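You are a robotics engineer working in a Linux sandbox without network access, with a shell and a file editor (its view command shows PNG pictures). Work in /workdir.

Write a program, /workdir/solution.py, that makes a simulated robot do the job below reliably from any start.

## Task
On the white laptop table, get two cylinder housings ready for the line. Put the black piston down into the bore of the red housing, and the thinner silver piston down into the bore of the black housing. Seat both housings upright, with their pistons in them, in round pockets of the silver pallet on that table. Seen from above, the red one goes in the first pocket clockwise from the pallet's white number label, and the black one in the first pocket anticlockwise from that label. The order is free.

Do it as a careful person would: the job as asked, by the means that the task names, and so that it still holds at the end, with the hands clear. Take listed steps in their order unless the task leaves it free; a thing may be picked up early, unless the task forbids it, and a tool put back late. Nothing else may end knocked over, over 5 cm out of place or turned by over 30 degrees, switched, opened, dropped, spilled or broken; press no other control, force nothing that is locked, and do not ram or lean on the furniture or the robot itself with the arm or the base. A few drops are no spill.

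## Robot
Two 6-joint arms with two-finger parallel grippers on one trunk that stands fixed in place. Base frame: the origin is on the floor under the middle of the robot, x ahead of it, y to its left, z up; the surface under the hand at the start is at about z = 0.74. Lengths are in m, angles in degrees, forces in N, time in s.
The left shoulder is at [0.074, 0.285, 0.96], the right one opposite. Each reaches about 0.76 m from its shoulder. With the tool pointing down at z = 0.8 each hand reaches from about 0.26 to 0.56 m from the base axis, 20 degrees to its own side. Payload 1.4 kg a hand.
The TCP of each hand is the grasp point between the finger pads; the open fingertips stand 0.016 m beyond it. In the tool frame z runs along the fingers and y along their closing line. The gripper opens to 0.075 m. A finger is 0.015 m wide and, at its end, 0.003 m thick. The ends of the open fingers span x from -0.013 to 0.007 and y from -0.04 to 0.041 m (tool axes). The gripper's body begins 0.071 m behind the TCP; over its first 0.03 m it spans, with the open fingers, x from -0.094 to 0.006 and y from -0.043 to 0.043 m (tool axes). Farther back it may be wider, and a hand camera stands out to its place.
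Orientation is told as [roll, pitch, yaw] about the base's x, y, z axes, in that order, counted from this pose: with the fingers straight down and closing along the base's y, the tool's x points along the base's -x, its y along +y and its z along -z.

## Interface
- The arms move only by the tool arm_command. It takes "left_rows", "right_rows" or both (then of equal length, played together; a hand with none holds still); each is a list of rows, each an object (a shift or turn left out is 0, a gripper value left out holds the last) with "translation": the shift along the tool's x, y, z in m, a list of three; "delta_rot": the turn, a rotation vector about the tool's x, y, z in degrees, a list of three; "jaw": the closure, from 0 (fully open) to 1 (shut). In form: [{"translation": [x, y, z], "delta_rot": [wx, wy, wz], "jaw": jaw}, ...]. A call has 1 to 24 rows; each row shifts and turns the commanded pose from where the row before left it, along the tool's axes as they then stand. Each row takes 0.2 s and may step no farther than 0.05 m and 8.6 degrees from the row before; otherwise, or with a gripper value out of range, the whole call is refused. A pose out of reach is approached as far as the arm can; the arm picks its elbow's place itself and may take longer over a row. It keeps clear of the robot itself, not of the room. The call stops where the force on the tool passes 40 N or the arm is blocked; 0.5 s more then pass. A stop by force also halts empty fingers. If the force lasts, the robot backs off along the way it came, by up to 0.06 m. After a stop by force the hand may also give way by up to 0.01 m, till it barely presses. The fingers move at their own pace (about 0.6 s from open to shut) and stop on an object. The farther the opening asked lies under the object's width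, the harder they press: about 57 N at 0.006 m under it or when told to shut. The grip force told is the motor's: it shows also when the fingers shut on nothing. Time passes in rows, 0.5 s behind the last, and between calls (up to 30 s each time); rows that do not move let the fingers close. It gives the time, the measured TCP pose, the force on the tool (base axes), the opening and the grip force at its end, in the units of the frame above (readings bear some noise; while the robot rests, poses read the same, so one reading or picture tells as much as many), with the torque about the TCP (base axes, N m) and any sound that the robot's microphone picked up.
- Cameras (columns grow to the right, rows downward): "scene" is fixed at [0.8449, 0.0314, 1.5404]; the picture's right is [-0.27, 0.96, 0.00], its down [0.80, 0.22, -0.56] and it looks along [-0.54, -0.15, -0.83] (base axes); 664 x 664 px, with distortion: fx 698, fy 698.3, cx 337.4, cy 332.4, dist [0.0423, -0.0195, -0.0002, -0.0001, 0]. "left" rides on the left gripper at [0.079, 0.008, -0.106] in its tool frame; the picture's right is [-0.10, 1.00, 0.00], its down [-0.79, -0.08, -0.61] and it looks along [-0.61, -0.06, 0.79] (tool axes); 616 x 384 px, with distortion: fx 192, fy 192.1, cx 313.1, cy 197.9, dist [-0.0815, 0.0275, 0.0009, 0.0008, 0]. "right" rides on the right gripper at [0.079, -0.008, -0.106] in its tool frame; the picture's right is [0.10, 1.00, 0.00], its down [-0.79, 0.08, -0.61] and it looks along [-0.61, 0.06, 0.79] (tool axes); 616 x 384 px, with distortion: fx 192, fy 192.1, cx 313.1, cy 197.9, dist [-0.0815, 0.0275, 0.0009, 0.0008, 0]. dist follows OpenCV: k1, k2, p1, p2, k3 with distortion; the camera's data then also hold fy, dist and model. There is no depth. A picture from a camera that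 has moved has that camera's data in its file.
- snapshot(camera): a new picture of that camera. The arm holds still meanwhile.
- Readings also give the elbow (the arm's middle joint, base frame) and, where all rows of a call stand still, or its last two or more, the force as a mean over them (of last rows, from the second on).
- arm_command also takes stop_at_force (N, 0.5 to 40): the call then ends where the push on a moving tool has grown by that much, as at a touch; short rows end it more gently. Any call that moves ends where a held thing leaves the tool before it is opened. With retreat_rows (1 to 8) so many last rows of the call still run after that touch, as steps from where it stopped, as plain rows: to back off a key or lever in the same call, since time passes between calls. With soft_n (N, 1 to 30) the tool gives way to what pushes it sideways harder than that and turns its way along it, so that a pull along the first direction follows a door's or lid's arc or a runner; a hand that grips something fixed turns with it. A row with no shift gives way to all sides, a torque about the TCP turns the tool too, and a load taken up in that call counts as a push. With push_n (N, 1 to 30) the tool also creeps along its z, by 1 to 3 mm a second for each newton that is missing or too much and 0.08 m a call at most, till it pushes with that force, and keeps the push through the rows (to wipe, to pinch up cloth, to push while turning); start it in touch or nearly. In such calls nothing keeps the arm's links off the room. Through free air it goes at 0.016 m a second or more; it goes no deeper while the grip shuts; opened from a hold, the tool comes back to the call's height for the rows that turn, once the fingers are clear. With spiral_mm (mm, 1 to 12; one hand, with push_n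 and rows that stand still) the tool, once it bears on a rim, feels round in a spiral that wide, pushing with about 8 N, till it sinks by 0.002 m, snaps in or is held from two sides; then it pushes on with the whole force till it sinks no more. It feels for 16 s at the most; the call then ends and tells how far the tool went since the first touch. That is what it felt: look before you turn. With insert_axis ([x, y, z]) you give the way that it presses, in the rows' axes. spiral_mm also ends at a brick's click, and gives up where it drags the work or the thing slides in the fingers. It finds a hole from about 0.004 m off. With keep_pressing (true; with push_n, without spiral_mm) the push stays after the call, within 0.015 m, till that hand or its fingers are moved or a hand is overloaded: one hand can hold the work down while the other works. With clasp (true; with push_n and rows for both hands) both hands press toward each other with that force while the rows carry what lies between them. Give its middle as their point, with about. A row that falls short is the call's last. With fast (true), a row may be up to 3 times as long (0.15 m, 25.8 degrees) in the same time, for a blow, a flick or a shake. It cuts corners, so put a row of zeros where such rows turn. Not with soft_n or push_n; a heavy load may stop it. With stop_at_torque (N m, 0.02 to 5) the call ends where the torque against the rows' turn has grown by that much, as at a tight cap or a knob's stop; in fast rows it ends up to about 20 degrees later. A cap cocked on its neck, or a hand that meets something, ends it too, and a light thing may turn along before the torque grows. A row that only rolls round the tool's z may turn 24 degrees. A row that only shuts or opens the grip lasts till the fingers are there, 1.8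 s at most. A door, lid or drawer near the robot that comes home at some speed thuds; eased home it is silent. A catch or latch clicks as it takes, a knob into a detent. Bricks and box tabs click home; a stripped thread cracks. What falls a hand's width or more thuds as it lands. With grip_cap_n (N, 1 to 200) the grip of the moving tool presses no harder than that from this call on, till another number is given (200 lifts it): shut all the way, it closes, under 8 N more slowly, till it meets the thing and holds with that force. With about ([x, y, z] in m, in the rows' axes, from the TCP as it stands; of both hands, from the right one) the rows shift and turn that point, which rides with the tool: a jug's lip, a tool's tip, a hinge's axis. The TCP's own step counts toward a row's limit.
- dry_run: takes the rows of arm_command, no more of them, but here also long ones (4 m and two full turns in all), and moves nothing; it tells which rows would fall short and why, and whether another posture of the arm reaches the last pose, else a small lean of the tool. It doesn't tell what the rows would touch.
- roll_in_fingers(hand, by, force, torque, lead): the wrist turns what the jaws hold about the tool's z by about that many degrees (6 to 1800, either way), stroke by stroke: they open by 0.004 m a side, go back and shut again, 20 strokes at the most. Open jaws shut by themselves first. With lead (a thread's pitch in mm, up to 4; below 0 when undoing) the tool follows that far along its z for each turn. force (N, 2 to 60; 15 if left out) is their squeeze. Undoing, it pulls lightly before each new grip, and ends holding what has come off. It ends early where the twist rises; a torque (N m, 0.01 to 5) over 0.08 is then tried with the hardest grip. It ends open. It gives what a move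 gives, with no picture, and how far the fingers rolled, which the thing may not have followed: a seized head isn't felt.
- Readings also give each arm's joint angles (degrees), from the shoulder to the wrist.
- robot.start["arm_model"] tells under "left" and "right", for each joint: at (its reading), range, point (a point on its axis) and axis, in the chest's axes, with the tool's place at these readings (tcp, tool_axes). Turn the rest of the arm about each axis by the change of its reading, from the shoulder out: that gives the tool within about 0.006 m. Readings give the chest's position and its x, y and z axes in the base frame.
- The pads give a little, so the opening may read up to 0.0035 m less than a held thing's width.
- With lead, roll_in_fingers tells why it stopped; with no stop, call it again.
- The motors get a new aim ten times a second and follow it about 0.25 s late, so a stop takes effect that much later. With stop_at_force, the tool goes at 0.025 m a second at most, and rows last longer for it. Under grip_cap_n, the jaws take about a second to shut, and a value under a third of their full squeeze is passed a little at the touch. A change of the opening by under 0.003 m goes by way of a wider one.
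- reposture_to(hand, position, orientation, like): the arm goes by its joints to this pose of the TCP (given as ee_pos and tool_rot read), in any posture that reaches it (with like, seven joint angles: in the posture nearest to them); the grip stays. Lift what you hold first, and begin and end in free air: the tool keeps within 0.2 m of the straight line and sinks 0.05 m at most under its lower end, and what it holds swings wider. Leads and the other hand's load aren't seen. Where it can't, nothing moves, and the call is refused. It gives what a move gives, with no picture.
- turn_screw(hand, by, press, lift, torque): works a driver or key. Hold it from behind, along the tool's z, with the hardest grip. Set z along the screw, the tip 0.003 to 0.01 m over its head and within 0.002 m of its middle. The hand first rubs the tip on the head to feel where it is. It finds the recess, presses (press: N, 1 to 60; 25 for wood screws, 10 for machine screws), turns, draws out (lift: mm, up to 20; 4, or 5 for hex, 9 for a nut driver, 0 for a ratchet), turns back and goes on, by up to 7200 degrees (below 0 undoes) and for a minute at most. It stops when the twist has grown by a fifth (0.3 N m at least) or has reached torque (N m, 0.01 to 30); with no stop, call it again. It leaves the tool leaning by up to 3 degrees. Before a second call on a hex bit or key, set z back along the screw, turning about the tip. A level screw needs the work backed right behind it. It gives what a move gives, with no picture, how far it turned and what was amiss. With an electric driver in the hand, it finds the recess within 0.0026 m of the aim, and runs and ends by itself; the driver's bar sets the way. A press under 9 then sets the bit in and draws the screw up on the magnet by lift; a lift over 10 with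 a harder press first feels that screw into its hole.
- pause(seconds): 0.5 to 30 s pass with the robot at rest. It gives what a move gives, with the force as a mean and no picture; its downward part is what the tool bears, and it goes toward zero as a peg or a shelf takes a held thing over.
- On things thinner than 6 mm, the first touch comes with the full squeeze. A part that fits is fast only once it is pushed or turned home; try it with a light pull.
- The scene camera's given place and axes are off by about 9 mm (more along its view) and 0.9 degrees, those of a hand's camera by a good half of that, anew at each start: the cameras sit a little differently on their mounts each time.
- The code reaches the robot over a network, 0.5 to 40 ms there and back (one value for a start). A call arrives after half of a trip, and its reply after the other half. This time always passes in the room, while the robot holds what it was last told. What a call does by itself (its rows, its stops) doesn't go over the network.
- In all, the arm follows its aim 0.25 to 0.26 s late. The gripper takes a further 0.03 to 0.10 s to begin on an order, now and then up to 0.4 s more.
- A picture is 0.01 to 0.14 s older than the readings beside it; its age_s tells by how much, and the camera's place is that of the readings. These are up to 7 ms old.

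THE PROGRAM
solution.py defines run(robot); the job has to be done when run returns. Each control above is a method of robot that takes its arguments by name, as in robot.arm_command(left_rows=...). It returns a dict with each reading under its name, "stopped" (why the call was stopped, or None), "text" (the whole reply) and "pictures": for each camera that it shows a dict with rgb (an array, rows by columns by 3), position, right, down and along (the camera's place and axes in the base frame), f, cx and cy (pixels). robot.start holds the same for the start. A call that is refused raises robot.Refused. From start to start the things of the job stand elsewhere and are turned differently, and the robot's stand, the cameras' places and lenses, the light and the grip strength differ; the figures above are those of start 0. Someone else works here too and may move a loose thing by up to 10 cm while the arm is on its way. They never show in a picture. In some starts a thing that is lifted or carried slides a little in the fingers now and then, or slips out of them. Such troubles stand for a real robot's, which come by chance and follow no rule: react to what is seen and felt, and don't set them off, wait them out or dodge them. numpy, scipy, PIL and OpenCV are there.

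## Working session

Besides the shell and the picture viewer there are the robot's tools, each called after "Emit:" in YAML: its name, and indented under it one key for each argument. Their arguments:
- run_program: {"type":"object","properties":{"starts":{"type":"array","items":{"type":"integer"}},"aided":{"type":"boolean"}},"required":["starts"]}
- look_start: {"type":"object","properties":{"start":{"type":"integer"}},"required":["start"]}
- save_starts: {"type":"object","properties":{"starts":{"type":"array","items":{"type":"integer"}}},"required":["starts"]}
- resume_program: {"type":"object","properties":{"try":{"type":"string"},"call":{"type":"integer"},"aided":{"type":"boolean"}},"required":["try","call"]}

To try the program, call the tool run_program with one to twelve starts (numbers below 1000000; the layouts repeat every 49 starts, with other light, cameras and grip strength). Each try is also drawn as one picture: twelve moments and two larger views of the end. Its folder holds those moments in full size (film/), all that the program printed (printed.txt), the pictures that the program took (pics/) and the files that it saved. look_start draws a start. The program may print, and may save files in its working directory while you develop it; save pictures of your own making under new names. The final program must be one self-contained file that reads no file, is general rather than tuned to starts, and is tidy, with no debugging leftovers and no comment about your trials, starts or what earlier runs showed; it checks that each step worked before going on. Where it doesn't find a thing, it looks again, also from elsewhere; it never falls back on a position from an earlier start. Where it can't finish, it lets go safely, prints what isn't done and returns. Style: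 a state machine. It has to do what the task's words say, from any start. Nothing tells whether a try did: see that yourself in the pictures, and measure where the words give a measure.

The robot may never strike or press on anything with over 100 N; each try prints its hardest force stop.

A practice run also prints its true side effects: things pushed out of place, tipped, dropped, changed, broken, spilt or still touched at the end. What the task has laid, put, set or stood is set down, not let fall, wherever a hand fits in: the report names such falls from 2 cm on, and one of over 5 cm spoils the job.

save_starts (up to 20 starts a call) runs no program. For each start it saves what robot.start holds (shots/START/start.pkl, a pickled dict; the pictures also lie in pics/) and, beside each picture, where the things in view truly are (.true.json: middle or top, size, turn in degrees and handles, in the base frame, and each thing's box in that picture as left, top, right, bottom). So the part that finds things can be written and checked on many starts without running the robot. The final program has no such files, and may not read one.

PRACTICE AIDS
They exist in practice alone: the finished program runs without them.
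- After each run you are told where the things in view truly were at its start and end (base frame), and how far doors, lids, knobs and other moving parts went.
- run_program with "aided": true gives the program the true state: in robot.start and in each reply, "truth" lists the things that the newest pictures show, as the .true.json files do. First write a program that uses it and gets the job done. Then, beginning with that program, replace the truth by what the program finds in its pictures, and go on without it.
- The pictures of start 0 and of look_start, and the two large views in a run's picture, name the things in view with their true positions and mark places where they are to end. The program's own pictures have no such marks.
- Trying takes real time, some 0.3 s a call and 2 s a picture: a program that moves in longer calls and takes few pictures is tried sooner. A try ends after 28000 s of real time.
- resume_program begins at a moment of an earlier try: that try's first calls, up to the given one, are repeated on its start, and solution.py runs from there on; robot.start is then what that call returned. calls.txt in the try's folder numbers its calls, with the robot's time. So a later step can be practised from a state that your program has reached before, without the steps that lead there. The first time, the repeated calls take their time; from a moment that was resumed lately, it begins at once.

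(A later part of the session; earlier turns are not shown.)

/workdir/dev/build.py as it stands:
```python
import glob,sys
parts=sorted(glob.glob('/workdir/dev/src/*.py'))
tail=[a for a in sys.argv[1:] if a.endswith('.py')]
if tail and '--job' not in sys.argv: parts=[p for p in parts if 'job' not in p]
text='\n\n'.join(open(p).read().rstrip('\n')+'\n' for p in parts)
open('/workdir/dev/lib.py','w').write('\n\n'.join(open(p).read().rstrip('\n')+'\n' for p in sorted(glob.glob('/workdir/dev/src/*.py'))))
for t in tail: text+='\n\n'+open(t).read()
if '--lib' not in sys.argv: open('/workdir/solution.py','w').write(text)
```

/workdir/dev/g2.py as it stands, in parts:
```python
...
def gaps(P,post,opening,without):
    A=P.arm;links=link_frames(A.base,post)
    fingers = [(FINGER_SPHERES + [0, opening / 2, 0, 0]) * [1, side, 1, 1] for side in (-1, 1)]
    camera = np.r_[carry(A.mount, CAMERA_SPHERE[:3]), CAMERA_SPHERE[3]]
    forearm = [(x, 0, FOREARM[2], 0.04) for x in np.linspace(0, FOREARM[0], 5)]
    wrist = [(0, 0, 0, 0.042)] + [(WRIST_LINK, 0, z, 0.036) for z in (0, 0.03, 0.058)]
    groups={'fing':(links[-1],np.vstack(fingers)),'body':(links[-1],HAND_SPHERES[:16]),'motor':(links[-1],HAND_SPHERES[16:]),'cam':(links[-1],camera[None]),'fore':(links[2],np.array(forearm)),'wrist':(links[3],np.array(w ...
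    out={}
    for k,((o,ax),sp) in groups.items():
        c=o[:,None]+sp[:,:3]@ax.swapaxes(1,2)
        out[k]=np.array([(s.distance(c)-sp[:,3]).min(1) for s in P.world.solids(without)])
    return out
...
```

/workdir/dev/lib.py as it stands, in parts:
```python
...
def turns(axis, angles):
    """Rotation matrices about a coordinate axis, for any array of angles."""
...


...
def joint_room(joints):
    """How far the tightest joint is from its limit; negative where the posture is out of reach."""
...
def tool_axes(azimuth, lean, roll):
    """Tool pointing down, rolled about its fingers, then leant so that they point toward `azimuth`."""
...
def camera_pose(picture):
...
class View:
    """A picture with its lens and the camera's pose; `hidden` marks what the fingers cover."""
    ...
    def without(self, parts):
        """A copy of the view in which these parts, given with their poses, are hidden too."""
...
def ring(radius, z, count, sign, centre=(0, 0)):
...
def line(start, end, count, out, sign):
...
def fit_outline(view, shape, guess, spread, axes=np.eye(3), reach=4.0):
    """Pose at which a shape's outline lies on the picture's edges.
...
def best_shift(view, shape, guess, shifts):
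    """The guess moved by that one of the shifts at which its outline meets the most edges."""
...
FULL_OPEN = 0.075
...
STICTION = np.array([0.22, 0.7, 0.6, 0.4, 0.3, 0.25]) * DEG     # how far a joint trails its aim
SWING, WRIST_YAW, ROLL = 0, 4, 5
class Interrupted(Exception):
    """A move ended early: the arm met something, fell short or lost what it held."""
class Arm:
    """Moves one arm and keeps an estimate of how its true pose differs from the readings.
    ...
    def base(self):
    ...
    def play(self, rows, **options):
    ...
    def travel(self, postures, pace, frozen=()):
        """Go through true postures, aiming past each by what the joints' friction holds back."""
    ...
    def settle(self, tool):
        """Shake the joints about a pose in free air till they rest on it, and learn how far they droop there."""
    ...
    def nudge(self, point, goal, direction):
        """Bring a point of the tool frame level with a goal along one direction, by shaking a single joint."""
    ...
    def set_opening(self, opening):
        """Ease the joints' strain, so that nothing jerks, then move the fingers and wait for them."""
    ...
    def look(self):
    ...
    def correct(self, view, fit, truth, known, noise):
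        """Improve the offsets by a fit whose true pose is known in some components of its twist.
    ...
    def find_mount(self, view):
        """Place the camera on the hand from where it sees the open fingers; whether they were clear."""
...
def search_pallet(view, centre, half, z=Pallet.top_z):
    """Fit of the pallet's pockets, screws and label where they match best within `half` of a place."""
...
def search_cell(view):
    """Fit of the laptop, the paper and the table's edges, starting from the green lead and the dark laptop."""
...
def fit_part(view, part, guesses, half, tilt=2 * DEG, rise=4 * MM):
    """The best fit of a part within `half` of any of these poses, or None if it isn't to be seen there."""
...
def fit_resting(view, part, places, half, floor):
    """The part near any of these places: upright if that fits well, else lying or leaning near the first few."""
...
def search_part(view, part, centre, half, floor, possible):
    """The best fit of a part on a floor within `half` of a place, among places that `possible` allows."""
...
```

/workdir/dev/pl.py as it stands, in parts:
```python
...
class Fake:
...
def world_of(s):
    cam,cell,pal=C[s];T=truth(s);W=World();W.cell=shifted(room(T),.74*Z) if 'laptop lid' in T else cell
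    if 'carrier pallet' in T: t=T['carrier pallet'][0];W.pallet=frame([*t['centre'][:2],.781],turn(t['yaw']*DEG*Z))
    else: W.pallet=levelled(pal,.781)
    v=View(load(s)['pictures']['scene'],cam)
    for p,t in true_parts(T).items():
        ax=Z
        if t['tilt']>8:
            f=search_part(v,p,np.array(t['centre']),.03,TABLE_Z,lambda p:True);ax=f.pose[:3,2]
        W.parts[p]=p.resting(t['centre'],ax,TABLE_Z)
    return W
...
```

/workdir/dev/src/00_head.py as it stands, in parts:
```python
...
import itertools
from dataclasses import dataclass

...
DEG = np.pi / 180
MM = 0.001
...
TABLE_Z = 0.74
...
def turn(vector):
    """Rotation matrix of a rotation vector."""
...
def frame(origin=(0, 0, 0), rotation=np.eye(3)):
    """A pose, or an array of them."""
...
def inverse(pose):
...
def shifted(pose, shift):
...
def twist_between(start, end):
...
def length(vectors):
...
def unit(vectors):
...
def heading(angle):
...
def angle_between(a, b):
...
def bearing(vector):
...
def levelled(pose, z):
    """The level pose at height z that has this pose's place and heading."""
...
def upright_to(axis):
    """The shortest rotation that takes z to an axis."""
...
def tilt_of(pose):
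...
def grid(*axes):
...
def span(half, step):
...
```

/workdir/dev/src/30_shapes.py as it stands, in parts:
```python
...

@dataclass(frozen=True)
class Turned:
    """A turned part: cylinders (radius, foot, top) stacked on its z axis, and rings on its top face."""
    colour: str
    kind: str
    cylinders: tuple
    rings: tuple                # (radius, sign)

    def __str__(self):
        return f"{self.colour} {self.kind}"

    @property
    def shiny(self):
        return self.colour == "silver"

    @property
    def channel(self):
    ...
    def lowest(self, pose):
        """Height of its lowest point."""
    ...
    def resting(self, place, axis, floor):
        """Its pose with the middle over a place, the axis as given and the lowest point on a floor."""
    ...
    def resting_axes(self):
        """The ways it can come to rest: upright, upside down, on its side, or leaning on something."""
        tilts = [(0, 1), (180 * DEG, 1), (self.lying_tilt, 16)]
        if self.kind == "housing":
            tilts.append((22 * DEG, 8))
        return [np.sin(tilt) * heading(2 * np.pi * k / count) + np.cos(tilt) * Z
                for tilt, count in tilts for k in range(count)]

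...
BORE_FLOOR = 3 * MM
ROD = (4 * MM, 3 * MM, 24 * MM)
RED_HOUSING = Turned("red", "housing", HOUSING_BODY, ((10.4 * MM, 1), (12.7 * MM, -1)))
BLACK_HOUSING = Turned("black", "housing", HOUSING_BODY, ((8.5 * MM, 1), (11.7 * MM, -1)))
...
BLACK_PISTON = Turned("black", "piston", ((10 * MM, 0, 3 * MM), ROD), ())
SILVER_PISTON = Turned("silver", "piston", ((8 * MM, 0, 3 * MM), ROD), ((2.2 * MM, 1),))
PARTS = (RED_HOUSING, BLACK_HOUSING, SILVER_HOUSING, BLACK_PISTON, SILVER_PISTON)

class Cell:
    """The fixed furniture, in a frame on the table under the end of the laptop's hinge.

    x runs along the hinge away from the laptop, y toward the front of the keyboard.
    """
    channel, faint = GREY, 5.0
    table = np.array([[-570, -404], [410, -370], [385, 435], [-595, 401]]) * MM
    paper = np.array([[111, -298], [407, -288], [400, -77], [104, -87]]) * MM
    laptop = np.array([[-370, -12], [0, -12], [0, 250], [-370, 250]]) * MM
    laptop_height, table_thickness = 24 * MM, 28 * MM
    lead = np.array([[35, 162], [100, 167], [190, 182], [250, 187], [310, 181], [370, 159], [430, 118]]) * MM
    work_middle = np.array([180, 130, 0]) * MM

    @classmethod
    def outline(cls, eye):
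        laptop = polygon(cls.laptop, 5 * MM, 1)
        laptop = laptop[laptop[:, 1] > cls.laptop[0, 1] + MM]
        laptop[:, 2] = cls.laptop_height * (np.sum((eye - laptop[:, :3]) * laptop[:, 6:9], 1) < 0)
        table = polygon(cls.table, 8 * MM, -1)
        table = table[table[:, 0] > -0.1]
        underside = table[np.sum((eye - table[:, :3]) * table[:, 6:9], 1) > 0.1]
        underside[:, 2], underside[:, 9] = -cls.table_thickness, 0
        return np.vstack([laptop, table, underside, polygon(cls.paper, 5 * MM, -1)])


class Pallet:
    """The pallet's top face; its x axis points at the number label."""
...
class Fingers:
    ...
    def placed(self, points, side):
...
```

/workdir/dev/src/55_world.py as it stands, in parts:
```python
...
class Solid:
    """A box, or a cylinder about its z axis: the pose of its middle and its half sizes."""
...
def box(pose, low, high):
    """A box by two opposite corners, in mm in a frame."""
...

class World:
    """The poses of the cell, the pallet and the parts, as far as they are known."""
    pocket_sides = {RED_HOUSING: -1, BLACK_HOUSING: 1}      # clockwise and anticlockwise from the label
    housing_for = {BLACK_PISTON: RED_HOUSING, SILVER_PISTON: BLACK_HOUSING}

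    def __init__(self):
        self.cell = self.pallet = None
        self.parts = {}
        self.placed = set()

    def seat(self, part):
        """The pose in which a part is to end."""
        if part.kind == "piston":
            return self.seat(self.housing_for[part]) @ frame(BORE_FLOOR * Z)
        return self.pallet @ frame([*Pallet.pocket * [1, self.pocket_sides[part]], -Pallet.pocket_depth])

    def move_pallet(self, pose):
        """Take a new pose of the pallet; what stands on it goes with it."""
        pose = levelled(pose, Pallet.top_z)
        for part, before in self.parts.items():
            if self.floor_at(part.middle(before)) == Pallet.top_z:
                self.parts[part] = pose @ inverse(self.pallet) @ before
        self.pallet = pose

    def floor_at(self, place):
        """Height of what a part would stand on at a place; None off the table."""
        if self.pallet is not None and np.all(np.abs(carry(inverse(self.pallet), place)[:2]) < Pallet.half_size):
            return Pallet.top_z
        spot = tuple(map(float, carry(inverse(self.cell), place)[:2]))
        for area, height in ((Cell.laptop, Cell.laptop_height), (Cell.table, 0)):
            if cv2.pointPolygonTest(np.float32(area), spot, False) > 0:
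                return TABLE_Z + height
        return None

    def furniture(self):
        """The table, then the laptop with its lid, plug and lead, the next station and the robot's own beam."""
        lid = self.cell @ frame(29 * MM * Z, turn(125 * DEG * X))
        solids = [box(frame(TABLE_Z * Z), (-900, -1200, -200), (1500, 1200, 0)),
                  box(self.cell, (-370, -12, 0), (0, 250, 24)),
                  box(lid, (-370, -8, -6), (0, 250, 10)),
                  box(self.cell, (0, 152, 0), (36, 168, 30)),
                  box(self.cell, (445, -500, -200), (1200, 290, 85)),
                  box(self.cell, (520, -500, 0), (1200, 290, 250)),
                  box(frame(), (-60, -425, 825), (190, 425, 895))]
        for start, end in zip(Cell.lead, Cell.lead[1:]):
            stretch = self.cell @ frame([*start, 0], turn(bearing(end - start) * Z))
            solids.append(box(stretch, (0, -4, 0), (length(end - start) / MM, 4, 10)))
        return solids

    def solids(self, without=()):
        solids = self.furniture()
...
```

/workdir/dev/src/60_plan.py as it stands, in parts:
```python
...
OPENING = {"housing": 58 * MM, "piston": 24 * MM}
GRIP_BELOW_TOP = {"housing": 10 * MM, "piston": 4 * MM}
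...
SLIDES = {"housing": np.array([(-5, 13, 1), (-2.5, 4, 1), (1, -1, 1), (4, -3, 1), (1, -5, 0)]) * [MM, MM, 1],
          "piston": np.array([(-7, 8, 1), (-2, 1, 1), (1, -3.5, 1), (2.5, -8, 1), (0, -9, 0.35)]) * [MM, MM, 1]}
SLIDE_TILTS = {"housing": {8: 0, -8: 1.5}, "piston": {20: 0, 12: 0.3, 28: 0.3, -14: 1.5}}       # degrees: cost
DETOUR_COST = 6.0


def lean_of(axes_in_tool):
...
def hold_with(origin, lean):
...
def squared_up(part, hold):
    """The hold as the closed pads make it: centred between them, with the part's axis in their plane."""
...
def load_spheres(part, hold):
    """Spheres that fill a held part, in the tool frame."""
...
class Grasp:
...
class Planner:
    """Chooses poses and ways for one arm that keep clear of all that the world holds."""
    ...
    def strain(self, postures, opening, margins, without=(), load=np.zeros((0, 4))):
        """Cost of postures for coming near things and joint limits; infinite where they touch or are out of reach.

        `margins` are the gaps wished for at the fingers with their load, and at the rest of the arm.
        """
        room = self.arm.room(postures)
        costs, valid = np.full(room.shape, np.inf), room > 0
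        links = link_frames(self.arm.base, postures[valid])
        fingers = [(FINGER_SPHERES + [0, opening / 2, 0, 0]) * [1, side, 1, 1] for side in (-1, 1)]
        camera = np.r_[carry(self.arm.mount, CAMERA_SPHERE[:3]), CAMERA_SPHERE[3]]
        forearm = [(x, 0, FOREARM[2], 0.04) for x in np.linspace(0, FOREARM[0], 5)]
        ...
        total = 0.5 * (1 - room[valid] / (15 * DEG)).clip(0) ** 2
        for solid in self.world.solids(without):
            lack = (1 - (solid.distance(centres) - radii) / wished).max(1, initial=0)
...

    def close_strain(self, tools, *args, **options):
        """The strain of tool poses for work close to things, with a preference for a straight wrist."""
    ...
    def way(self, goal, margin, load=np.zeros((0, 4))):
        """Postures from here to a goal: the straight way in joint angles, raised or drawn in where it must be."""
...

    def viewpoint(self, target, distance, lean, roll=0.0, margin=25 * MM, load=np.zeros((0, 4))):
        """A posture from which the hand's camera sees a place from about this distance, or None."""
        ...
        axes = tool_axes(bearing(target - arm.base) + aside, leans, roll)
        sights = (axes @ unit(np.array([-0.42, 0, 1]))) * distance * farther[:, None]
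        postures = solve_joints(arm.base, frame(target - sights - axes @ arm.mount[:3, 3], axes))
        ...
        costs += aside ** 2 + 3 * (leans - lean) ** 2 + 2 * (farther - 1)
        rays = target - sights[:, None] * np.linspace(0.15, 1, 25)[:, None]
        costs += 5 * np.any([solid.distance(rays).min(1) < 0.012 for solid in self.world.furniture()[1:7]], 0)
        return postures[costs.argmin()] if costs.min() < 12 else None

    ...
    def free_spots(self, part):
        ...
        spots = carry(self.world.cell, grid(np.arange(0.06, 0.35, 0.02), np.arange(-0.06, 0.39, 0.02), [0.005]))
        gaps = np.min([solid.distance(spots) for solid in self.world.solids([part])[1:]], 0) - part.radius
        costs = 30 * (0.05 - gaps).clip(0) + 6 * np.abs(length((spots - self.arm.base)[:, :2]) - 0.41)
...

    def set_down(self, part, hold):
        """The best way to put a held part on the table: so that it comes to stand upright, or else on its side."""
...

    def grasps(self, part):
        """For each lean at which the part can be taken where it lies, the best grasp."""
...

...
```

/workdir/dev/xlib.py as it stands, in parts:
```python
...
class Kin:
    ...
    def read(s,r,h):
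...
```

View /tmp/m.png

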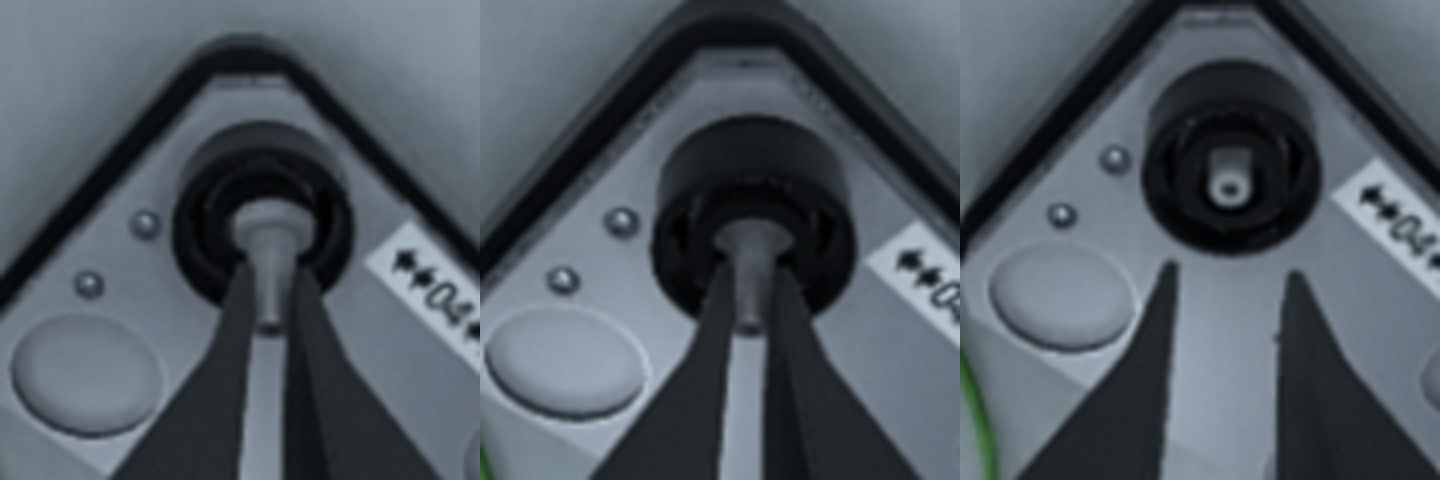

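```bash
cd /workdir/dev/src
python - <<'E'
import re
p='60_plan.py';s=open(p).read()
a=s.index('    def grasps(self, part):')
s=s[:a]+'''    def grasps(self, part, skew):
        """For each lean at which a part can be taken where it lies, the best grasp whose closing line is so skew to it."""
        pose, opening = self.world.parts[part], OPENING[part.kind]
        aside, leans, skews = grid(span(175 * DEG, 7 * DEG), span(145 * DEG, 5 * DEG), sorted({-skew, skew})).T
        spins = bearing(pose[:3, 3] - self.arm.base) + aside
        axes = upright_to(pose[:3, 2]) @ turns(Z, spins) @ turns(X, skews) @ tool_axes(0, leans, 0)
        downward = axes[:, 2, 2] < -0.45
        axes, leans, found = axes[downward], leans[downward], {}
        for (bite, shallow), slant in itertools.product(((6 * MM, 0), (3 * MM, 1.5)), (0, 3)):
            away = Z - slant * axes[..., 2]
            grasps = Grasp(0, axes, bite, unit(away - axes[..., 1] * axes[:, 2:, 1]))
            costs = shallow + 0.07 * slant + skew_cost(skew) + self.close_strain(grasps.tool(part, pose), opening, without=[part])
            for back in (0.03, 0.06):
                left = np.isfinite(costs)
                tools = grasps.tool(part, pose, back)[left]
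                costs[left] += 0.5 * self.close_strain(tools, opening, without=[part])
                costs[left] += 2 * self.blocked((tools @ self.arm.mount)[:, :3, 3], part.middle(pose))
            for index in np.flatnonzero(np.isfinite(costs)):
                if leans[index] not in found or costs[index] < found[leans[index]].cost:
                    found[leans[index]] = Grasp(costs[index], axes[index], bite, grasps.away[index])
        return sorted(found.values(), key=lambda grasp: grasp.cost)

    def onward(self, part, hold, detour):
        """The better of sliding a held part into its place and setting it down for a new grip, or None."""
        slide = self.slide(part, hold)
        if slide and slide.cost < detour:
            return slide
        down = self.set_down(part, hold)
        steps = [slide, down and replace(down, cost=down.cost + detour)]
        return min(filter(None, steps), key=lambda step: step.cost, default=None)

    def grasp(self, part, detour):
        """The grasp that is best together with the putting down that it allows, or None."""
        pose, best = self.world.parts[part], Grasp(np.inf, None, None, None)
        for skew in SKEWS[part.kind]:
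            for grasp in self.grasps(part, skew) if skew_cost(skew) < best.cost else []:
                if grasp.cost < best.cost:
                    step = self.onward(part, squared_up(part, inverse(grasp.tool(part, pose)) @ pose), detour)
                    if step and grasp.cost + step.cost < best.cost:
                        best = replace(grasp, cost=grasp.cost + step.cost)
        return best if np.isfinite(best.cost) else None
'''
s=s.replace('''DETOUR_COST = 6.0

''','''SKEWS = {"housing": np.radians([0, 8]), "piston": np.radians([0, 8, 16, 25, 35, 45])}
DETOUR_COST = 6.0


def skew_cost(skew):
    return (skew / (12 * DEG)) ** 2

''')
s=s.replace('''        rays = target - sights[:, None] * np.linspace(0.15, 1, 25)[:, None]
        costs += 5 * np.any([solid.distance(rays).min(1) < 0.012 for solid in self.world.furniture()[1:7]], 0)
''','''        costs += 5 * self.blocked(target - sights, target)
''')
s=s.replace('np.array([-0.42, 0, 1])','np.array([-0.33, 0, 1])')
s=s.replace('''    def viewpoint(self''','''    def blocked(self, eyes, target):
        """Whether furniture stands between each eye and a place."""
        rays = target + (eyes - target)[:, None] * np.linspace(0.12, 1, 25)[:, None]
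        return np.any([solid.distance(rays).min(1) < 4 * MM for solid in self.world.furniture()], 0)

    def viewpoint(self''')
open(p,'w').write(s)

p='00_head.py';s=open(p).read()
s=s.replace('from dataclasses import dataclass','from collections import Counter\nfrom dataclasses import dataclass, replace')
open(p,'w').write(s)

p='30_shapes.py';s=open(p).read()
s=s.replace('''        tilts = [(0, 1), (180 * DEG, 1), (self.lying_tilt, 16)]
        if self.kind == "housing":
            tilts.append((22 * DEG, 8))
''','''        tilts = [(0, 1), (180 * DEG, 1), (self.lying_tilt, 16), (22 * DEG, 8)]
''')
s=s.replace('''class Cell:''','''@dataclass
class RodEnd:
    """What shows of a piston that is down in its bore."""
    piston: Turned
    channel, faint = np.float32([0.7, 0.2, 0.1]), 4.0

    def outline(self, eye):
        radius, _, top = ROD
        sign = -1 if self.piston.shiny else 1
        end = ring(radius, top, 20, sign)
        sides = [heading(bearing(eye) + side * 90 * DEG) for side in (-1, 1)]
        return np.vstack([end[end[:, 6:9] @ eye < 0]]
                         + [line(radius * out + top * Z, radius * out + (top - 6 * MM) * Z, 3, out, sign) for out in sides])


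class Cell:''')
open(p,'w').write(s)

p='55_world.py';s=open(p).read()
a=s.index('    def seat(self, part):')
s=s[:a]+'''    def seat(self, part):
        """The pose in which a part is to end."""
        if part.kind == "housing":
            return self.pallet @ frame([*Pallet.pocket * [1, self.pocket_sides[part]], -Pallet.pocket_depth])
        housing = self.housing_for[part]
        return (self.parts[housing] if housing in self.placed else self.seat(housing)) @ frame(BORE_FLOOR * Z)

    def over_pallet(self, place):
        return self.pallet is not None and np.all(np.abs(carry(inverse(self.pallet), place)[:2]) < Pallet.half_size)

    def on_pallet(self):
        return {part: pose for part, pose in self.parts.items() if self.over_pallet(part.middle(pose))}

    def move_pallet(self, pose):
        """Take a new pose of the pallet; what stands on it goes with it."""
        pose = levelled(pose, Pallet.top_z)
        for part, before in self.on_pallet().items():
            self.parts[part] = pose @ inverse(self.pallet) @ before
        self.pallet = pose

    def floor_at(self, place):
        """Height of what a part would stand on at a place; None off the table."""
        if self.over_pallet(place):
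            taken = any(length((pose[:3, 3] - place)[:2]) < part.radius for part, pose in self.parts.items() if part in self.placed)
            return HOUSING_TOP_Z if taken else Pallet.top_z
        spot = tuple(map(float, carry(inverse(self.cell), place)[:2]))
        for area, height in ((Cell.laptop, Cell.laptop_height), (Cell.table, 0)):
            if cv2.pointPolygonTest(np.float32(area), spot, False) > 0:
                return TABLE_Z + height
        return None

    def furniture(self):
        """The laptop and its lid, the next station and the robot's own beam."""
        lid = self.cell @ frame(29 * MM * Z, turn(125 * DEG * X))
        return [box(self.cell, (-370, -12, 0), (0, 250, 24)),
                box(lid, (-370, -8, -6), (0, 250, 10)),
                box(self.cell, (445, -500, -200), (1200, 290, 85)),
                box(self.cell, (520, -500, 0), (1200, 290, 250)),
                box(frame(), (-60, -425, 825), (190, 425, 895))]

    def obstacles(self, without=()):
        """All that stands on or over the table: the furniture, the plug and its lead, the pallet and the parts."""
        solids = self.furniture() + [box(self.cell, (0, 152, 0), (36, 168, 30))]
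        for start, end in zip(Cell.lead, Cell.lead[1:]):
            stretch = self.cell @ frame([*start, 0], turn(bearing(end - start) * Z))
            solids.append(box(stretch, (0, -4, 0), (length(end - start) / MM, 4, 10)))
        if self.pallet is not None:
            solids.append(box(self.pallet, (*-Pallet.half_size / MM, -41), (*Pallet.half_size / MM, 0)))
        for part, pose in self.parts.items():
            if part not in without:
                solids.append(Solid(pose @ frame(0.5 * part.height * Z), np.array([part.radius, part.radius, 0.5 * part.height]), True))
        return solids
'''
s=s.replace('''class World:''','''TABLE = box(frame(TABLE_Z * Z), (-900, -1200, -200), (1500, 1200, 0))
HOUSING_TOP_Z = Pallet.top_z - Pallet.pocket_depth + RED_HOUSING.height
FLOORS = (TABLE_Z, Pallet.top_z, HOUSING_TOP_Z, TABLE_Z + Cell.laptop_height)


class World:''')
open(p,'w').write(s)
p='60_plan.py';s=open(p).read()
s=s.replace('for solid in self.world.solids(without):','for solid in [TABLE, *self.world.obstacles(without)]:').replace('self.world.solids([part])[1:]','self.world.obstacles([part])')
open(p,'w').write(s)
E
cat > 65_watch.py <<'E'
# ---------------------------------------------------------------- keeping track

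PALLET_SUPPORT = 0.45
PALLET_NOISE = [0.5 * MM] * 3 + [0.15 * DEG] * 3
PART_NOISE = [1 * MM] * 6
HEIGHT, HEIGHT_AND_TILT, WHOLE_POSE = [2], [2, 3, 4], [0, 1, 2, 3, 4, 5]


def discover(view, world, part, centre, half):
    """Look for a part within `half` of a place, on anything that it might rest on; whether it was found."""
    others = {other: pose for other, pose in world.parts.items() if other != part and other not in world.placed}

    def free(place):
        return all(length((place - other.middle(pose))[:2]) > other.radius + 4 * MM for other, pose in others.items())

    for floor in FLOORS:
        fit = search_part(view, part, centre, half, floor, lambda place: world.floor_at(place) == floor and free(place))
        if fit and free(part.middle(fit.pose)):
            world.parts[part] = come_to_rest(part, fit.pose, fit.covariance, floor)
            return True
    return False


def come_to_rest(part, pose, covariance, floor):
    """A fitted pose brought onto its floor, mostly along the line of sight, where the fit is least sure."""
    pose = shifted(pose, covariance[:3, 2] / (covariance[2, 2] + PART_NOISE[2] ** 2) * (floor - part.lowest(pose)))
    return part.resting(part.middle(pose), Z if tilt_of(pose) < 8 * DEG else pose[:3, 2], floor)


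class Observer:
    """Brings the world and an arm's offsets up to date from that arm's pictures."""

    def __init__(self, arm, world):
        self.arm, self.world = arm, world

    def pallet(self, view, held=()):
        """Whether the pallet shows within a finger's width of where it was."""
        clear = view.without([*self.world.on_pallet().items(), *held])
        guess, _ = best_shift(clear, Pallet, self.world.pallet, grid(span(15 * MM, MM), span(15 * MM, MM), span(5 * MM, 5 * MM)))
        fit = fit_outline(clear, Pallet, guess, [5 * MM] * 3 + [1.5 * DEG] * 3, reach=3)
        if fit.support < PALLET_SUPPORT or fit.evidence < 20:
            return False
        self.world.move_pallet(self.arm.correct(view, fit, levelled(fit.pose, Pallet.top_z), HEIGHT_AND_TILT, PALLET_NOISE))
        return True

    def part(self, view, part, half, anew=False):
        """Whether a loose part shows within `half` of where it was; `anew` also asks how it lies."""
        world = self.world
        on_pallet = part in world.on_pallet() and self.pallet(view)
        pose = world.parts[part]
        floor = world.floor_at(part.middle(pose)) or TABLE_Z
        clear = view.without((other, at) for other, at in world.parts.items() if length(at[:3, 3] - view.eye) < length(pose[:3, 3] - view.eye))
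        fit = fit_resting(clear, part, [part.middle(pose)], half, floor) if anew and not on_pallet else None
        fit = fit or fit_part(clear, part, [pose], half, 2 * DEG if tilt_of(pose) < DEG else 6 * DEG)
        if fit is None:
            return False
        if on_pallet:
            world.parts[part] = fit.pose
        else:
            pose = self.arm.correct(view, fit, shifted(fit.pose, (floor - part.lowest(fit.pose)) * Z), HEIGHT, PART_NOISE)
            world.parts[part] = come_to_rest(part, pose, fit.covariance, floor)
        return True

    def neighbours(self, view, part):
        """Place anew the loose parts near a part, which the fingers must miss."""
        world = self.world
        for other, pose in list(world.parts.items()):
            if other != part and other not in world.on_pallet() and length(pose[:3, 3] - world.parts[part][:3, 3]) < 0.12:
                fit = fit_part(view, other, [pose], 16 * MM, 2 * DEG if tilt_of(pose) < DEG else 6 * DEG)
                if fit:
                    world.parts[other] = come_to_rest(other, fit.pose, fit.covariance, other.lowest(pose))

    def hold(self, view, part, hold):
        """The hold as the picture shows it; the part may have slid or turned between the pads."""
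        tool = self.arm.tool
        gripped = frame(carry(hold, (part.height - GRIP_BELOW_TOP[part.kind]) * Z))
        shifts = grid(span(9 * MM, MM), [0], span(9 * MM, MM)) @ tool[:3, :3].T
        turned = [gripped @ frame(rotation=turn(angle * Y)) @ inverse(gripped) @ hold for angle in span(35 * DEG, 7 * DEG)]
        starts = sorted((best_shift(view, part, tool @ guess, shifts) for guess in turned), key=lambda start: -start[1])
        spread = [1.5 * MM, 0.5 * MM, 1.5 * MM, 0.5 * DEG, 3 * DEG, 0.5 * DEG]
        kept, *slid = (fit_outline(view, part, pose, spread, tool[:3, :3], 3) for pose in [tool @ hold] + [pose for pose, _ in starts[:3]])
        best = max(kept, *slid, key=lambda fit: fit.evidence * (1.2 if fit is kept else 1))
        if best.support < 0.3:
            return hold
        seen = inverse(tool) @ best.pose
        return hold_with(seen[:3, 3], lean_of(seen[:3, 2]))

    def housing_seated(self, view, part, held=()):
        """Whether a housing stands on the floor of its pocket. Where else near it it shows is noted too."""
        seat, clear = self.world.seat(part), view.without(held)
        on_rim = [part.resting(seat[:3, 3], unit(Z + 0.11 * heading(k * 60 * DEG)), seat[2, 3]) for k in range(6)]
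        fit = fit_part(clear, part, [seat, shifted(seat, Pallet.pocket_depth * Z), *on_rim], 10 * MM, 4 * DEG)
        if fit is None:
            return False
        offset = fit.pose[:3, 3] - seat[:3, 3]
        seated = length(offset[:2]) < 4 * MM and offset[2] + part.radius * np.sin(tilt_of(fit.pose)) < 2.4 * MM
        self.world.parts[part] = fit_outline(clear, part, seat, [0.8 * MM] * 2 + [0.3 * MM] + [0.3 * DEG] * 3, reach=2).pose if seated else fit.pose
        return seated

    def piston_seated(self, view, part):
        """Whether the end of a piston's rod shows in the bore, at the height that it has when it is right down."""
        seat = self.world.seat(part)
        pose, score = best_shift(view, RodEnd(part), seat, grid(span(MM, 0.5 * MM), span(MM, 0.5 * MM), np.arange(-3, 26) * MM))
        return score > 5 and pose[2, 3] - seat[2, 3] < 5 * MM
E
cat > 70_job.py <<'E'
# ---------------------------------------------------------------- the job

JOB = (RED_HOUSING, BLACK_HOUSING, BLACK_PISTON, SILVER_PISTON)
PARKED = np.array([30, -25, 95, 70, 0, 0]) * DEG
CALIBRATION_LOOKS = ((0.27, 0, 0), (0.21, 25, 30), (0.17, 5, -20), (0.24, 35, -30), (0.2, -10, 40), (0.3, 15, 0))   # distance, lean, roll
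LOOKOUTS = np.array([[90, -70], [110, 80], [300, 40], [120, 300], [310, 260], [260, -200], [-120, 330]]) * MM      # in the cell's frame
APPROACH = ((60 * MM, 25 * MM), (28 * MM, 8 * MM), (0, 4 * MM))     # stand-off, and how far around to seek the part
HOVER = np.array([0, 20 * MM, 0])
IN_PLANE = (SWING, WRIST_YAW, ROLL)                                  # the joints that rest during a slide
VISITS_A_PART = {"search": 24, "grip": 8, "recover": 8, None: 16}
MOST_STATES = 600


class Job:
    """The state machine: each state is a method that returns the next state, or None at the end."""

    def __init__(self, robot):
        self.robot, self.world = robot, World()
        self.arms = [Arm(robot, side) for side in ("right", "left")]
        self.arm = self.arms[0]
        self.scene_pose = None
        self.part = self.grasp = self.hold = self.step = None
        self.visits, self.outlooks = Counter(), Counter()
        self.confirmed, self.given_up = set(), set()
        self.margin = 20 * MM

    def run(self):
        state = self.survey
        for _ in range(MOST_STATES):
            name = state.__name__
            self.visits[name, self.part] += 1
            if self.visits[name, self.part] > VISITS_A_PART.get(name, VISITS_A_PART[None]) and self.part not in self.given_up:
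                state = self.give_up
            try:
                state = state()
            except Interrupted as reason:
                print(f"{name}: {reason}")
                state = self.recover
            if state is None:
                break
        self.finish()

    # ------------------------------------------------------------ means that the states share

    @property
    def planner(self):
        return Planner(self.arm, self.world)

    @property
    def observer(self):
        return Observer(self.arm, self.world)

    @property
    def load(self):
        return np.zeros((0, 4)) if self.hold is None else load_spheres(self.part, self.hold)

    @property
    def held(self):
        return [] if self.hold is None else [(self.part, self.arm.tool @ self.hold)]

    @property
    def detour(self):
        """What it costs to set the part down for a new grip; more with each time."""
        return DETOUR_COST * (1 + self.visits["put_aside", self.part])

    def has_part(self):
        return -4.5 * MM < self.arm.width - 2 * self.part.cylinders[-1][0] < 3 * MM

    def go(self, goal):
        margin = self.margin if self.arm.calibrated else 45 * MM
        postures = self.planner.way(goal, margin, self.load)
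        if postures is None:
            raise Interrupted("no clear way")
        self.arm.travel(postures, 0.6)

    def go_to_see(self, place, distance, lean, roll=0.0):
        """Take the hand's camera to where it sees a place; whether there is such a posture."""
        margin = self.margin if self.arm.calibrated else 45 * MM
        posture = self.planner.viewpoint(place, distance, lean, roll, margin, self.load)
        if posture is not None:
            self.go(posture)
        return posture is not None

    def park(self):
        self.go(parked(self.arm) + self.arm.offsets[:6])

    def scene_view(self):
        picture = self.robot.snapshot(camera="scene")["pictures"]["scene"]
        return View(picture, camera_pose(picture) if self.scene_pose is None else self.scene_pose)

    def next_outlook(self, thing, place):
        """One more view in which to seek a thing, each time from somewhere else, with the square to search in it."""
        turn_number = self.outlooks[thing] % (3 + len(LOOKOUTS))
        self.outlooks[thing] += 1
        if turn_number == 2 or (turn_number < 2 and place is None):
            self.park()
            return self.scene_view(), carry(self.world.cell, Cell.work_middle), 0.45
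        if turn_number > 2:
            place = carry(self.world.cell, [*LOOKOUTS[turn_number - 3], 0])
        if turn_number > 0:
            self.go_to_see(place, 0.22, 10 * DEG)
        return self.arm.look().without(self.held), place, 0.14

    def let_go(self, pose):
        """Open the fingers, note where the part is left and lift the hand off it."""
        self.arm.set_opening(OPENING[self.part.kind])
        self.world.parts[self.part], self.hold = pose, None
        self.confirmed.clear()
        self.arm.move(shifted(self.arm.tool, 35 * MM * Z))

    # ------------------------------------------------------------ the states

    def survey(self):
        """Draw both arms back, then find the furniture, the pallet and the parts in the scene camera's picture."""
        for arm in self.arms:
            arm.travel([parked(arm)], 0.8)
        view = self.scene_view()
        fit = search_cell(view)
        if fit.support < 0.28:
            return self.survey
        middle = fit.pose @ frame(Cell.work_middle)
        self.world.cell = levelled(middle, TABLE_Z) @ frame(-Cell.work_middle)
        self.scene_pose = view.pose = levelled(middle, TABLE_Z) @ inverse(middle) @ view.pose
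        centre = carry(self.world.cell, Cell.work_middle)
        fit = search_pallet(view, centre, 0.4)
        if fit.support > PALLET_SUPPORT:
            self.world.move_pallet(fit.pose)
        for part in PARTS:
            discover(view, self.world, part, centre, 0.4)
        return self.choose

    def choose(self):
        """Take up the next part that can be taken: the housings first, the farther pocket before the nearer."""
        world = self.world
        if world.pallet is None:
            return self.find_pallet
        waiting = [part for part in JOB if part not in world.placed | self.given_up
                   and (part.kind == "housing" or world.housing_for[part] in world.placed)]
        for self.part in sorted(waiting, key=lambda part: (part.kind, -length(world.seat(part)[:2, 3] - self.arm.base[:2]))):
            if self.part not in world.parts:
                return self.search if self.arm.calibrated else self.calibrate
            if self.choose_arm():
                return self.approach if self.arm.calibrated else self.calibrate
        if waiting:
            return self.search if self.arm.calibrated else self.calibrate
        for self.part in JOB[::-1]:
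            if self.part in world.placed - self.confirmed - self.given_up:
                return self.inspect
        return None

    def choose_arm(self):
        """Plan the grasp, with the other arm if that does much better; whether there is one."""
        other, = (arm for arm in self.arms if arm is not self.arm)
        self.grasp = self.planner.grasp(self.part, self.detour)
        if self.grasp is None or self.grasp.cost > 4:
            grasp = Planner(other, self.world).grasp(self.part, self.detour)
            if grasp and (self.grasp is None or grasp.cost + 2 < self.grasp.cost):
                self.park()
                self.arm, self.grasp = other, grasp
        return self.grasp is not None

    def calibrate(self):
        """Learn how the camera sits on the hand from the fingers, and the joints' offsets from views of the pallet."""
        arm, pallet, mounted, looks = self.arm, self.world.pallet, False, 0
        arm.set_opening(FULL_OPEN)
        for distance, lean, roll in CALIBRATION_LOOKS:
            if not self.go_to_see(pallet[:3, 3], distance, lean * DEG, roll * DEG):
                continue
            view = arm.look()
            mounted = mounted or arm.find_mount(view)
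            fit = search_pallet(view.without(self.world.on_pallet().items()), pallet[:3, 3], 0.06)
            if mounted and fit.support > PALLET_SUPPORT:
                arm.correct(view, fit, pallet, WHOLE_POSE, PALLET_NOISE)
                looks += 1
            if looks == 3:
                arm.calibrated = True
                return self.choose
        self.outlooks[Pallet] = 2
        return self.find_pallet

    def find_pallet(self):
        """Look once more for the pallet, which is not where it was thought to be."""
        pallet = self.world.pallet
        self.outlooks[Pallet] = max(self.outlooks[Pallet], 1)
        view, centre, half = self.next_outlook(Pallet, None if pallet is None else pallet[:3, 3])
        fit = search_pallet(view, centre, half)
        if fit.support < PALLET_SUPPORT:
            return self.find_pallet
        self.world.move_pallet(fit.pose)
        return self.choose if self.hold is None else self.carry

    def search(self):
        """Look once more for a part that is not where it was thought to be."""
        pose = self.world.parts.get(self.part)
        view, centre, half = self.next_outlook(self.part, None if pose is None else self.part.middle(pose))
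        return self.choose if discover(view, self.world, self.part, centre, half) else self.search

    def approach(self):
        """Bring the open fingers round the part, looking at it again at each stage."""
        arm, part, parts = self.arm, self.part, self.world.parts
        planned = parts[part]
        self.go(arm.posture(self.grasp.tool(part, planned, APPROACH[0][0])))
        arm.set_opening(OPENING[part.kind])
        for stage, (back, half) in enumerate(APPROACH):
            (arm.move if stage else arm.settle)(self.grasp.tool(part, parts[part], back))
            view = arm.look()
            if not self.observer.part(view, part, half, anew=stage == 0):
                return self.search
            if stage == 0:
                self.observer.neighbours(view, part)
                if not self.planner.still_suits(self.grasp, part, planned):
                    return self.choose
        for _ in range(2):
            wanted = self.grasp.tool(part, parts[part])
            if length(wanted[:3, 3] - arm.tool[:3, 3]) > 2.5 * MM:
                arm.move(wanted, 0.15)
        return self.grip

    def grip(self):
        """Close the fingers; their opening tells whether they have the part."""
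        arm, part = self.arm, self.part
        arm.set_opening(0)
        if not self.has_part():
            arm.set_opening(OPENING[part.kind])
            arm.move(shifted(arm.tool, APPROACH[0][0] * self.grasp.away))
            return self.choose
        self.hold = squared_up(part, inverse(arm.tool) @ self.world.parts.pop(part))
        self.outlooks[part] = 0
        return self.lift

    def lift(self):
        self.arm.move(shifted(self.arm.tool, 50 * MM * self.grasp.away), 0.4)
        self.hold = self.observer.hold(self.arm.look(), self.part, self.hold)
        return self.carry

    def carry(self):
        """Take the part to just over its place, if it can be slid in as it is held."""
        if not self.has_part():
            return self.recover
        self.step = self.planner.onward(self.part, self.hold, self.detour)
        if not isinstance(self.step, Slide):
            return self.put_aside
        self.go(self.arm.posture(self.slide_tool(SLIDES[self.part.kind][0] + HOVER)))
        return self.align

    def slide_tool(self, step):
        return self.step.tool(self.hold, self.planner.entry(self.part), step)

    def align(self):
        """Come down to the start of the slide, looking at the held part and at its hole in the same pictures."""
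        arm, part, first = self.arm, self.part, SLIDES[self.part.kind][0]
        for move, step in ((arm.settle, first + HOVER), (arm.move, first)):
            before = self.slide_tool(step)
            move(before)
            if not self.has_part():
                return self.recover
            view = arm.look()
            self.hold = self.observer.hold(view, part, self.hold)
            if not self.observer.pallet(view, self.held):
                return self.find_pallet
            if part.kind == "piston" and not self.observer.housing_seated(view, self.world.housing_for[part], self.held):
                self.world.placed.discard(self.world.housing_for[part])
                return self.put_aside
            change = twist_between(before, self.slide_tool(step))
            if length(change[:3]) > 15 * MM or length(change[3:]) > 7 * DEG:
                return self.carry
        return self.insert

    def insert(self):
        """Slide the tilted part into its hole, set it straight and let go."""
        arm, part, entry = self.arm, self.part, self.planner.entry(self.part)
        arm.nudge(self.hold[:3, 3], entry, heading(self.step.plane + 90 * DEG))
        _, *sliding, home = (arm.posture(self.slide_tool(step)) for step in SLIDES[part.kind])
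        arm.travel(sliding, 0.06, IN_PLANE)
        arm.travel([home], 0.2, IN_PLANE)
        if part.kind == "piston" and (arm.tool @ self.hold)[2, 3] > entry[2] - 4 * MM:
            arm.move(shifted(arm.tool, 25 * MM * Z), 0.2)
            return self.align
        self.let_go(self.world.seat(part))
        return self.inspect

    def inspect(self):
        """Look at the part's pocket from above: the housing must be down in it, and the piston in the housing."""
        world, part = self.world, self.part
        housing = world.housing_for.get(part, part)
        for lean in (15, 35, 0):
            self.go_to_see(carry(world.seat(housing), 0.5 * housing.height * Z), 0.15, lean * DEG)
            view = self.arm.look()
            if not self.observer.pallet(view):
                world.placed.add(part)
                return self.find_pallet
            world.placed -= {part, housing}
            if self.observer.housing_seated(view, housing):
                world.placed.add(housing)
                if part == housing or self.observer.piston_seated(view, part):
                    world.placed.add(part)
                    world.parts[part] = world.parts[part] if part == housing else world.seat(part)
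                    self.confirmed |= {part, housing}
                    return self.choose
        print(f"the {part if housing in world.placed else housing} is not seated")
        return self.search if housing in world.placed else self.choose

    def put_aside(self):
        """Set the held part down on the table, where it can be gripped anew."""
        arm, part = self.arm, self.part
        down = self.planner.set_down(part, self.hold)
        if down is None:
            raise Interrupted("no room on the table")
        tool = down.pose @ inverse(self.hold)
        self.go(arm.posture(shifted(tool, 40 * MM * Z)))
        arm.settle(shifted(tool, 25 * MM * Z))
        arm.move(shifted(tool, -5 * MM * Z), 0.12)
        axis = Z if tilt_of(down.pose) < 45 * DEG else down.pose[:3, 2]
        self.let_go(part.resting(part.middle(down.pose), axis, TABLE_Z))
        return self.choose

    def recover(self):
        """After a move that ended early: see whether the part is still held, and keep farther off things."""
        if self.world.cell is None:
            return self.survey
        self.arm.play([{}, {}])
        if self.hold is None or self.has_part():
            self.margin = min(self.margin + 5 * MM, 35 * MM)
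            return self.choose if self.hold is None else self.carry
        print(f"the {self.part} has slipped out")
        place = self.part.middle(self.arm.tool @ self.hold)
        self.let_go(self.part.resting(place, Z, self.world.floor_at(place) or TABLE_Z))
        return self.search

    def give_up(self):
        """Leave the part, on the table if it is in the hand, and go on with the others."""
        self.given_up.add(self.part)
        if self.world.pallet is None or self.part is None:
            return None
        return self.choose if self.hold is None else self.put_aside

    def finish(self):
        """Let go of what is still held, draw the arm back and say what is not done."""
        for action in [self.put_aside] * (self.hold is not None) + [self.park] * (self.world.cell is not None):
            try:
                action()
            except Interrupted as reason:
                print(f"{action.__name__}: {reason}")
        for part in JOB:
            if part not in self.world.placed:
                print(f"Not done: the {part} is not in its place.")
        if self.world.placed.issuperset(JOB):
            print("Done: both housings are in their pockets, each with its piston.")


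def parked(arm):
    return PARKED * [np.sign(arm.shoulder[1]), 1, 1, 1, 1, 1]


def run(robot):
    Job(robot).run()
E
python - <<'E'
p='60_plan.py';s=open(p).read()
s+='''
    def still_suits(self, grasp, part, planned):
        """Whether a grasp that was planned for one pose of a part will do for the pose that it has now."""
        pose = self.world.parts[part]
        if length(pose[:3, 3] - planned[:3, 3]) > 20 * MM or angle_between(pose[:3, 2], planned[:3, 2]) > 6 * DEG:
            return False
        return self.close_strain(grasp.tool(part, pose)[None], OPENING[part.kind], without=[part])[0] < grasp.cost + 2
'''
open(p,'w').write(s)
E
cd ..; python build.py --lib && python -c "import lib"; grep -n "solids(" src/*.py pl.py
```

```text
(no output)
```

```bash
cd /workdir/dev; export OMP_NUM_THREADS=1; cat > sim.py <<'E'
"""kinematic dry run of the job: ideal arm, perfect eyes"""
from pl import *
import lib
from g2 import gaps
def dry(s,verbose=False):
    W=world_of(s);R=Fake(s);J=Job(R);trace=[];stat=dict(rows=0,gap=9,where='')
    lib.STICTION[:]=0
    def command(a,aims):
        if not len(aims): return
        stat['rows']+=len(aims);q=np.array(aims)
        assert joint_room(q).min()>-1e-6,('limit',trace[-1],q[joint_room(q).argmin()]/DEG)
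        if stat.get('free'):
            G=gaps(Planner(a,W),q,a.width,[J.part] if trace[-1][0]=='approach' else [])
            for k,g in G.items():
                if g.min()<stat['gap']: stat['gap']=g.min();stat['where']=f'{trace[-1][0]}:{k}:{g.min(1).argmin()}'
        a.aim=a.read=aims[-1].copy()
    def set_opening(a,o): a.width=o if o>0 else 2*J.part.cylinders[-1][0]
    Arm.command=command;Arm.set_opening=set_opening;Arm.look=lambda a:None;Arm.play=lambda a,r:None;Arm.settle=lambda a,t:a.move(t);Arm.nudge=lambda *a:None
    for n in('pallet','part','neighbours','piston_seated','housing_seated'): setattr(Observer,n,lambda *a,**k:True)
    Observer.hold=lambda o,v,p,h:h
    def survey():
        J.world=W;stat['free']=1
        for a in J.arms: a.travel([parked(a)],.8)
        stat['free']=0
        return J.choose
    def calibrate():
        n=0
        for d,l,r in CALIBRATION_LOOKS:
            n+=J.go_to_see(W.pallet[:3,3],d,l*DEG,r*DEG)
            if n==3: break
        assert n==3
        J.arm.calibrated=True;return J.choose
    def search(): J.given_up.add(J.part);trace.append(('NONE',''));return J.choose
    J.survey,J.calibrate,J.search=survey,calibrate,search
    go=J.go
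    def go2(g):
        stat['free']=1
        try: go(g)
        finally: stat['free']=0
    J.go=go2
    t0=time.time();state=J.survey;o=f'{s:2d}'
    for k in range(120):
        name=state.__name__;trace.append((name,str(J.part)));J.visits[name,J.part]+=1
        if verbose: print(name,J.part,(J.arm.read/DEG).round(),round(time.time()-t0,1))
        if name=='approach':
            g=J.grasp;p=J.part;pose=W.parts[p];T=g.tool(p,pose);H=squared_up(p,inverse(T)@pose);sk=np.arcsin(T[:3,1]@pose[:3,2])/DEG
            o+=f" |{p.colour[0]}{p.kind[0]}{'L' if J.arm.side=='left' else ''} c{g.cost:.1f} l{lean_of(H[:3,2])/DEG:.0f}"+(f" sk{sk:.0f}" if abs(sk)>3 else '')+(' b' if g.bite<.004 else '')
            if J.planner.blocked((g.tool(p,pose,.03)@J.arm.mount)[None,:3,3],p.middle(pose))[0]: o+=' BLIND'
        if name=='put_aside': o+=' DOWN'
        if name=='insert' and round(J.step.tilt/DEG) not in(8,20): o+=f' t{J.step.tilt/DEG:.0f}'
        if name=='search': o+=f' NONE {J.part}'
        try: state=state()
        except Interrupted as e: o+=f' !{name}:{e}';J.given_up.add(J.part);J.hold=None;state=J.choose
        if state is None: break
    trace.append(('park',''))
    try: J.park()
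    except Interrupted as e: o+=' !park'
    print(o,f"| rows {stat['rows']} gap {stat['gap']/MM:.0f} {stat['where']} {time.time()-t0:.0f}s",flush=True)
if __name__=='__main__':
    if sys.argv[1] in 'xv':
        for s in sys.argv[2:]: dry(int(s),sys.argv[1]=='v')
    else:
        for s in range(int(sys.argv[1]),49,2): dry(s)
E
sed -i 's/P.world.solids(without)/[TABLE,*P.world.obstacles(without)]/' g2.py; python sim.py v 0
```

```text
survey None [ 8.  3. 95. 82. -0.  8.] 0.0
choose None [-30. -25.  95.  70.   0.   0.] 0.1
calibrate black housing [-30. -25.  95.  70.   0.   0.] 3.9
choose black housing [ 51.  51.  63.  61.   0. -16.] 4.5
approach black housing [ 51.  51.  63.  61.   0. -16.] 10.8
grip black housing [ 12.  40. 102.  24.  -0.  -0.] 11.0
lift black housing [ 12.  40. 102.  24.  -0.  -0.] 11.0
carry black housing [12. 34. 98. 33. -0. -0.] 11.0
align black housing [46. 64. 39. 70. -0.  0.] 11.4
insert black housing [46. 64. 43. 66. -0.  0.] 11.5
inspect black housing [46. 53. 61. 51. -0.  0.] 11.5
choose black housing [47. 61. 45. 59.  0.  1.] 11.8
approach red housing [47. 61. 45. 59.  0.  1.] 15.2
grip red housing [ 3. 59. 66. 55. -0. -0.] 15.5
lift red housing [ 3. 59. 66. 55. -0. -0.] 15.5
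carry red housing [ 3. 55. 62. 63.  0. -0.] 15.5
align red housing [40. 53. 64. 72. -0.  0.] 15.8
insert red housing [40. 54. 66. 68.  0.  0.] 15.8
inspect red housing [40. 44. 77. 59.  0.  0.] 15.8
choose red housing [41. 35. 92. 38.  0.  1.] 16.0
approach silver piston [41. 35. 92. 38.  0.  1.] 17.3
grip silver piston [ -6.  27. 132. -14.   0.   0.] 17.5
lift silver piston [ -6.  27. 132. -14.   0.   0.] 17.5
carry silver piston [ -6.  17. 129.  -2.   0.   0.] 17.5
align silver piston [46. 51. 58. 56. -0. -0.] 17.8
insert silver piston [46. 52. 61. 52.  0. -0.] 17.8
inspect silver piston [46. 38. 83. 30.  0. -0.] 17.8
choose silver piston [47. 52. 62. 46.  0.  1.] 17.9
approach black piston [47. 52. 62. 46.  0.  1.] 18.4
grip black piston [ 6. 63. 62. 20. -0. -0.] 18.6
lift black piston [ 6. 63. 62. 20. -0. -0.] 18.6
carry black piston [ 6. 58. 59. 28. -0. -0.] 18.6
align black piston [40. 28. 97. 40.  0.  0.] 18.9
insert black piston [ 40.  30. 100.  36.   0.   0.] 18.9
inspect black piston [ 40.  18. 114.  20.   0.   0.] 18.9
choose black piston [ 41.  26. 108.  22.   0.   1.] 19.0
inspect silver piston [ 41.  26. 108.  22.   0.   1.] 19.0
choose silver piston [47. 52. 62. 46.  0.  1.] 19.2
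 0 |bh c0.9 l15 |rh c0.8 l-0 |sp c0.0 l35 |bp c0.0 l35 | rows 433 gap 16 inspect:fing:16 20s
```

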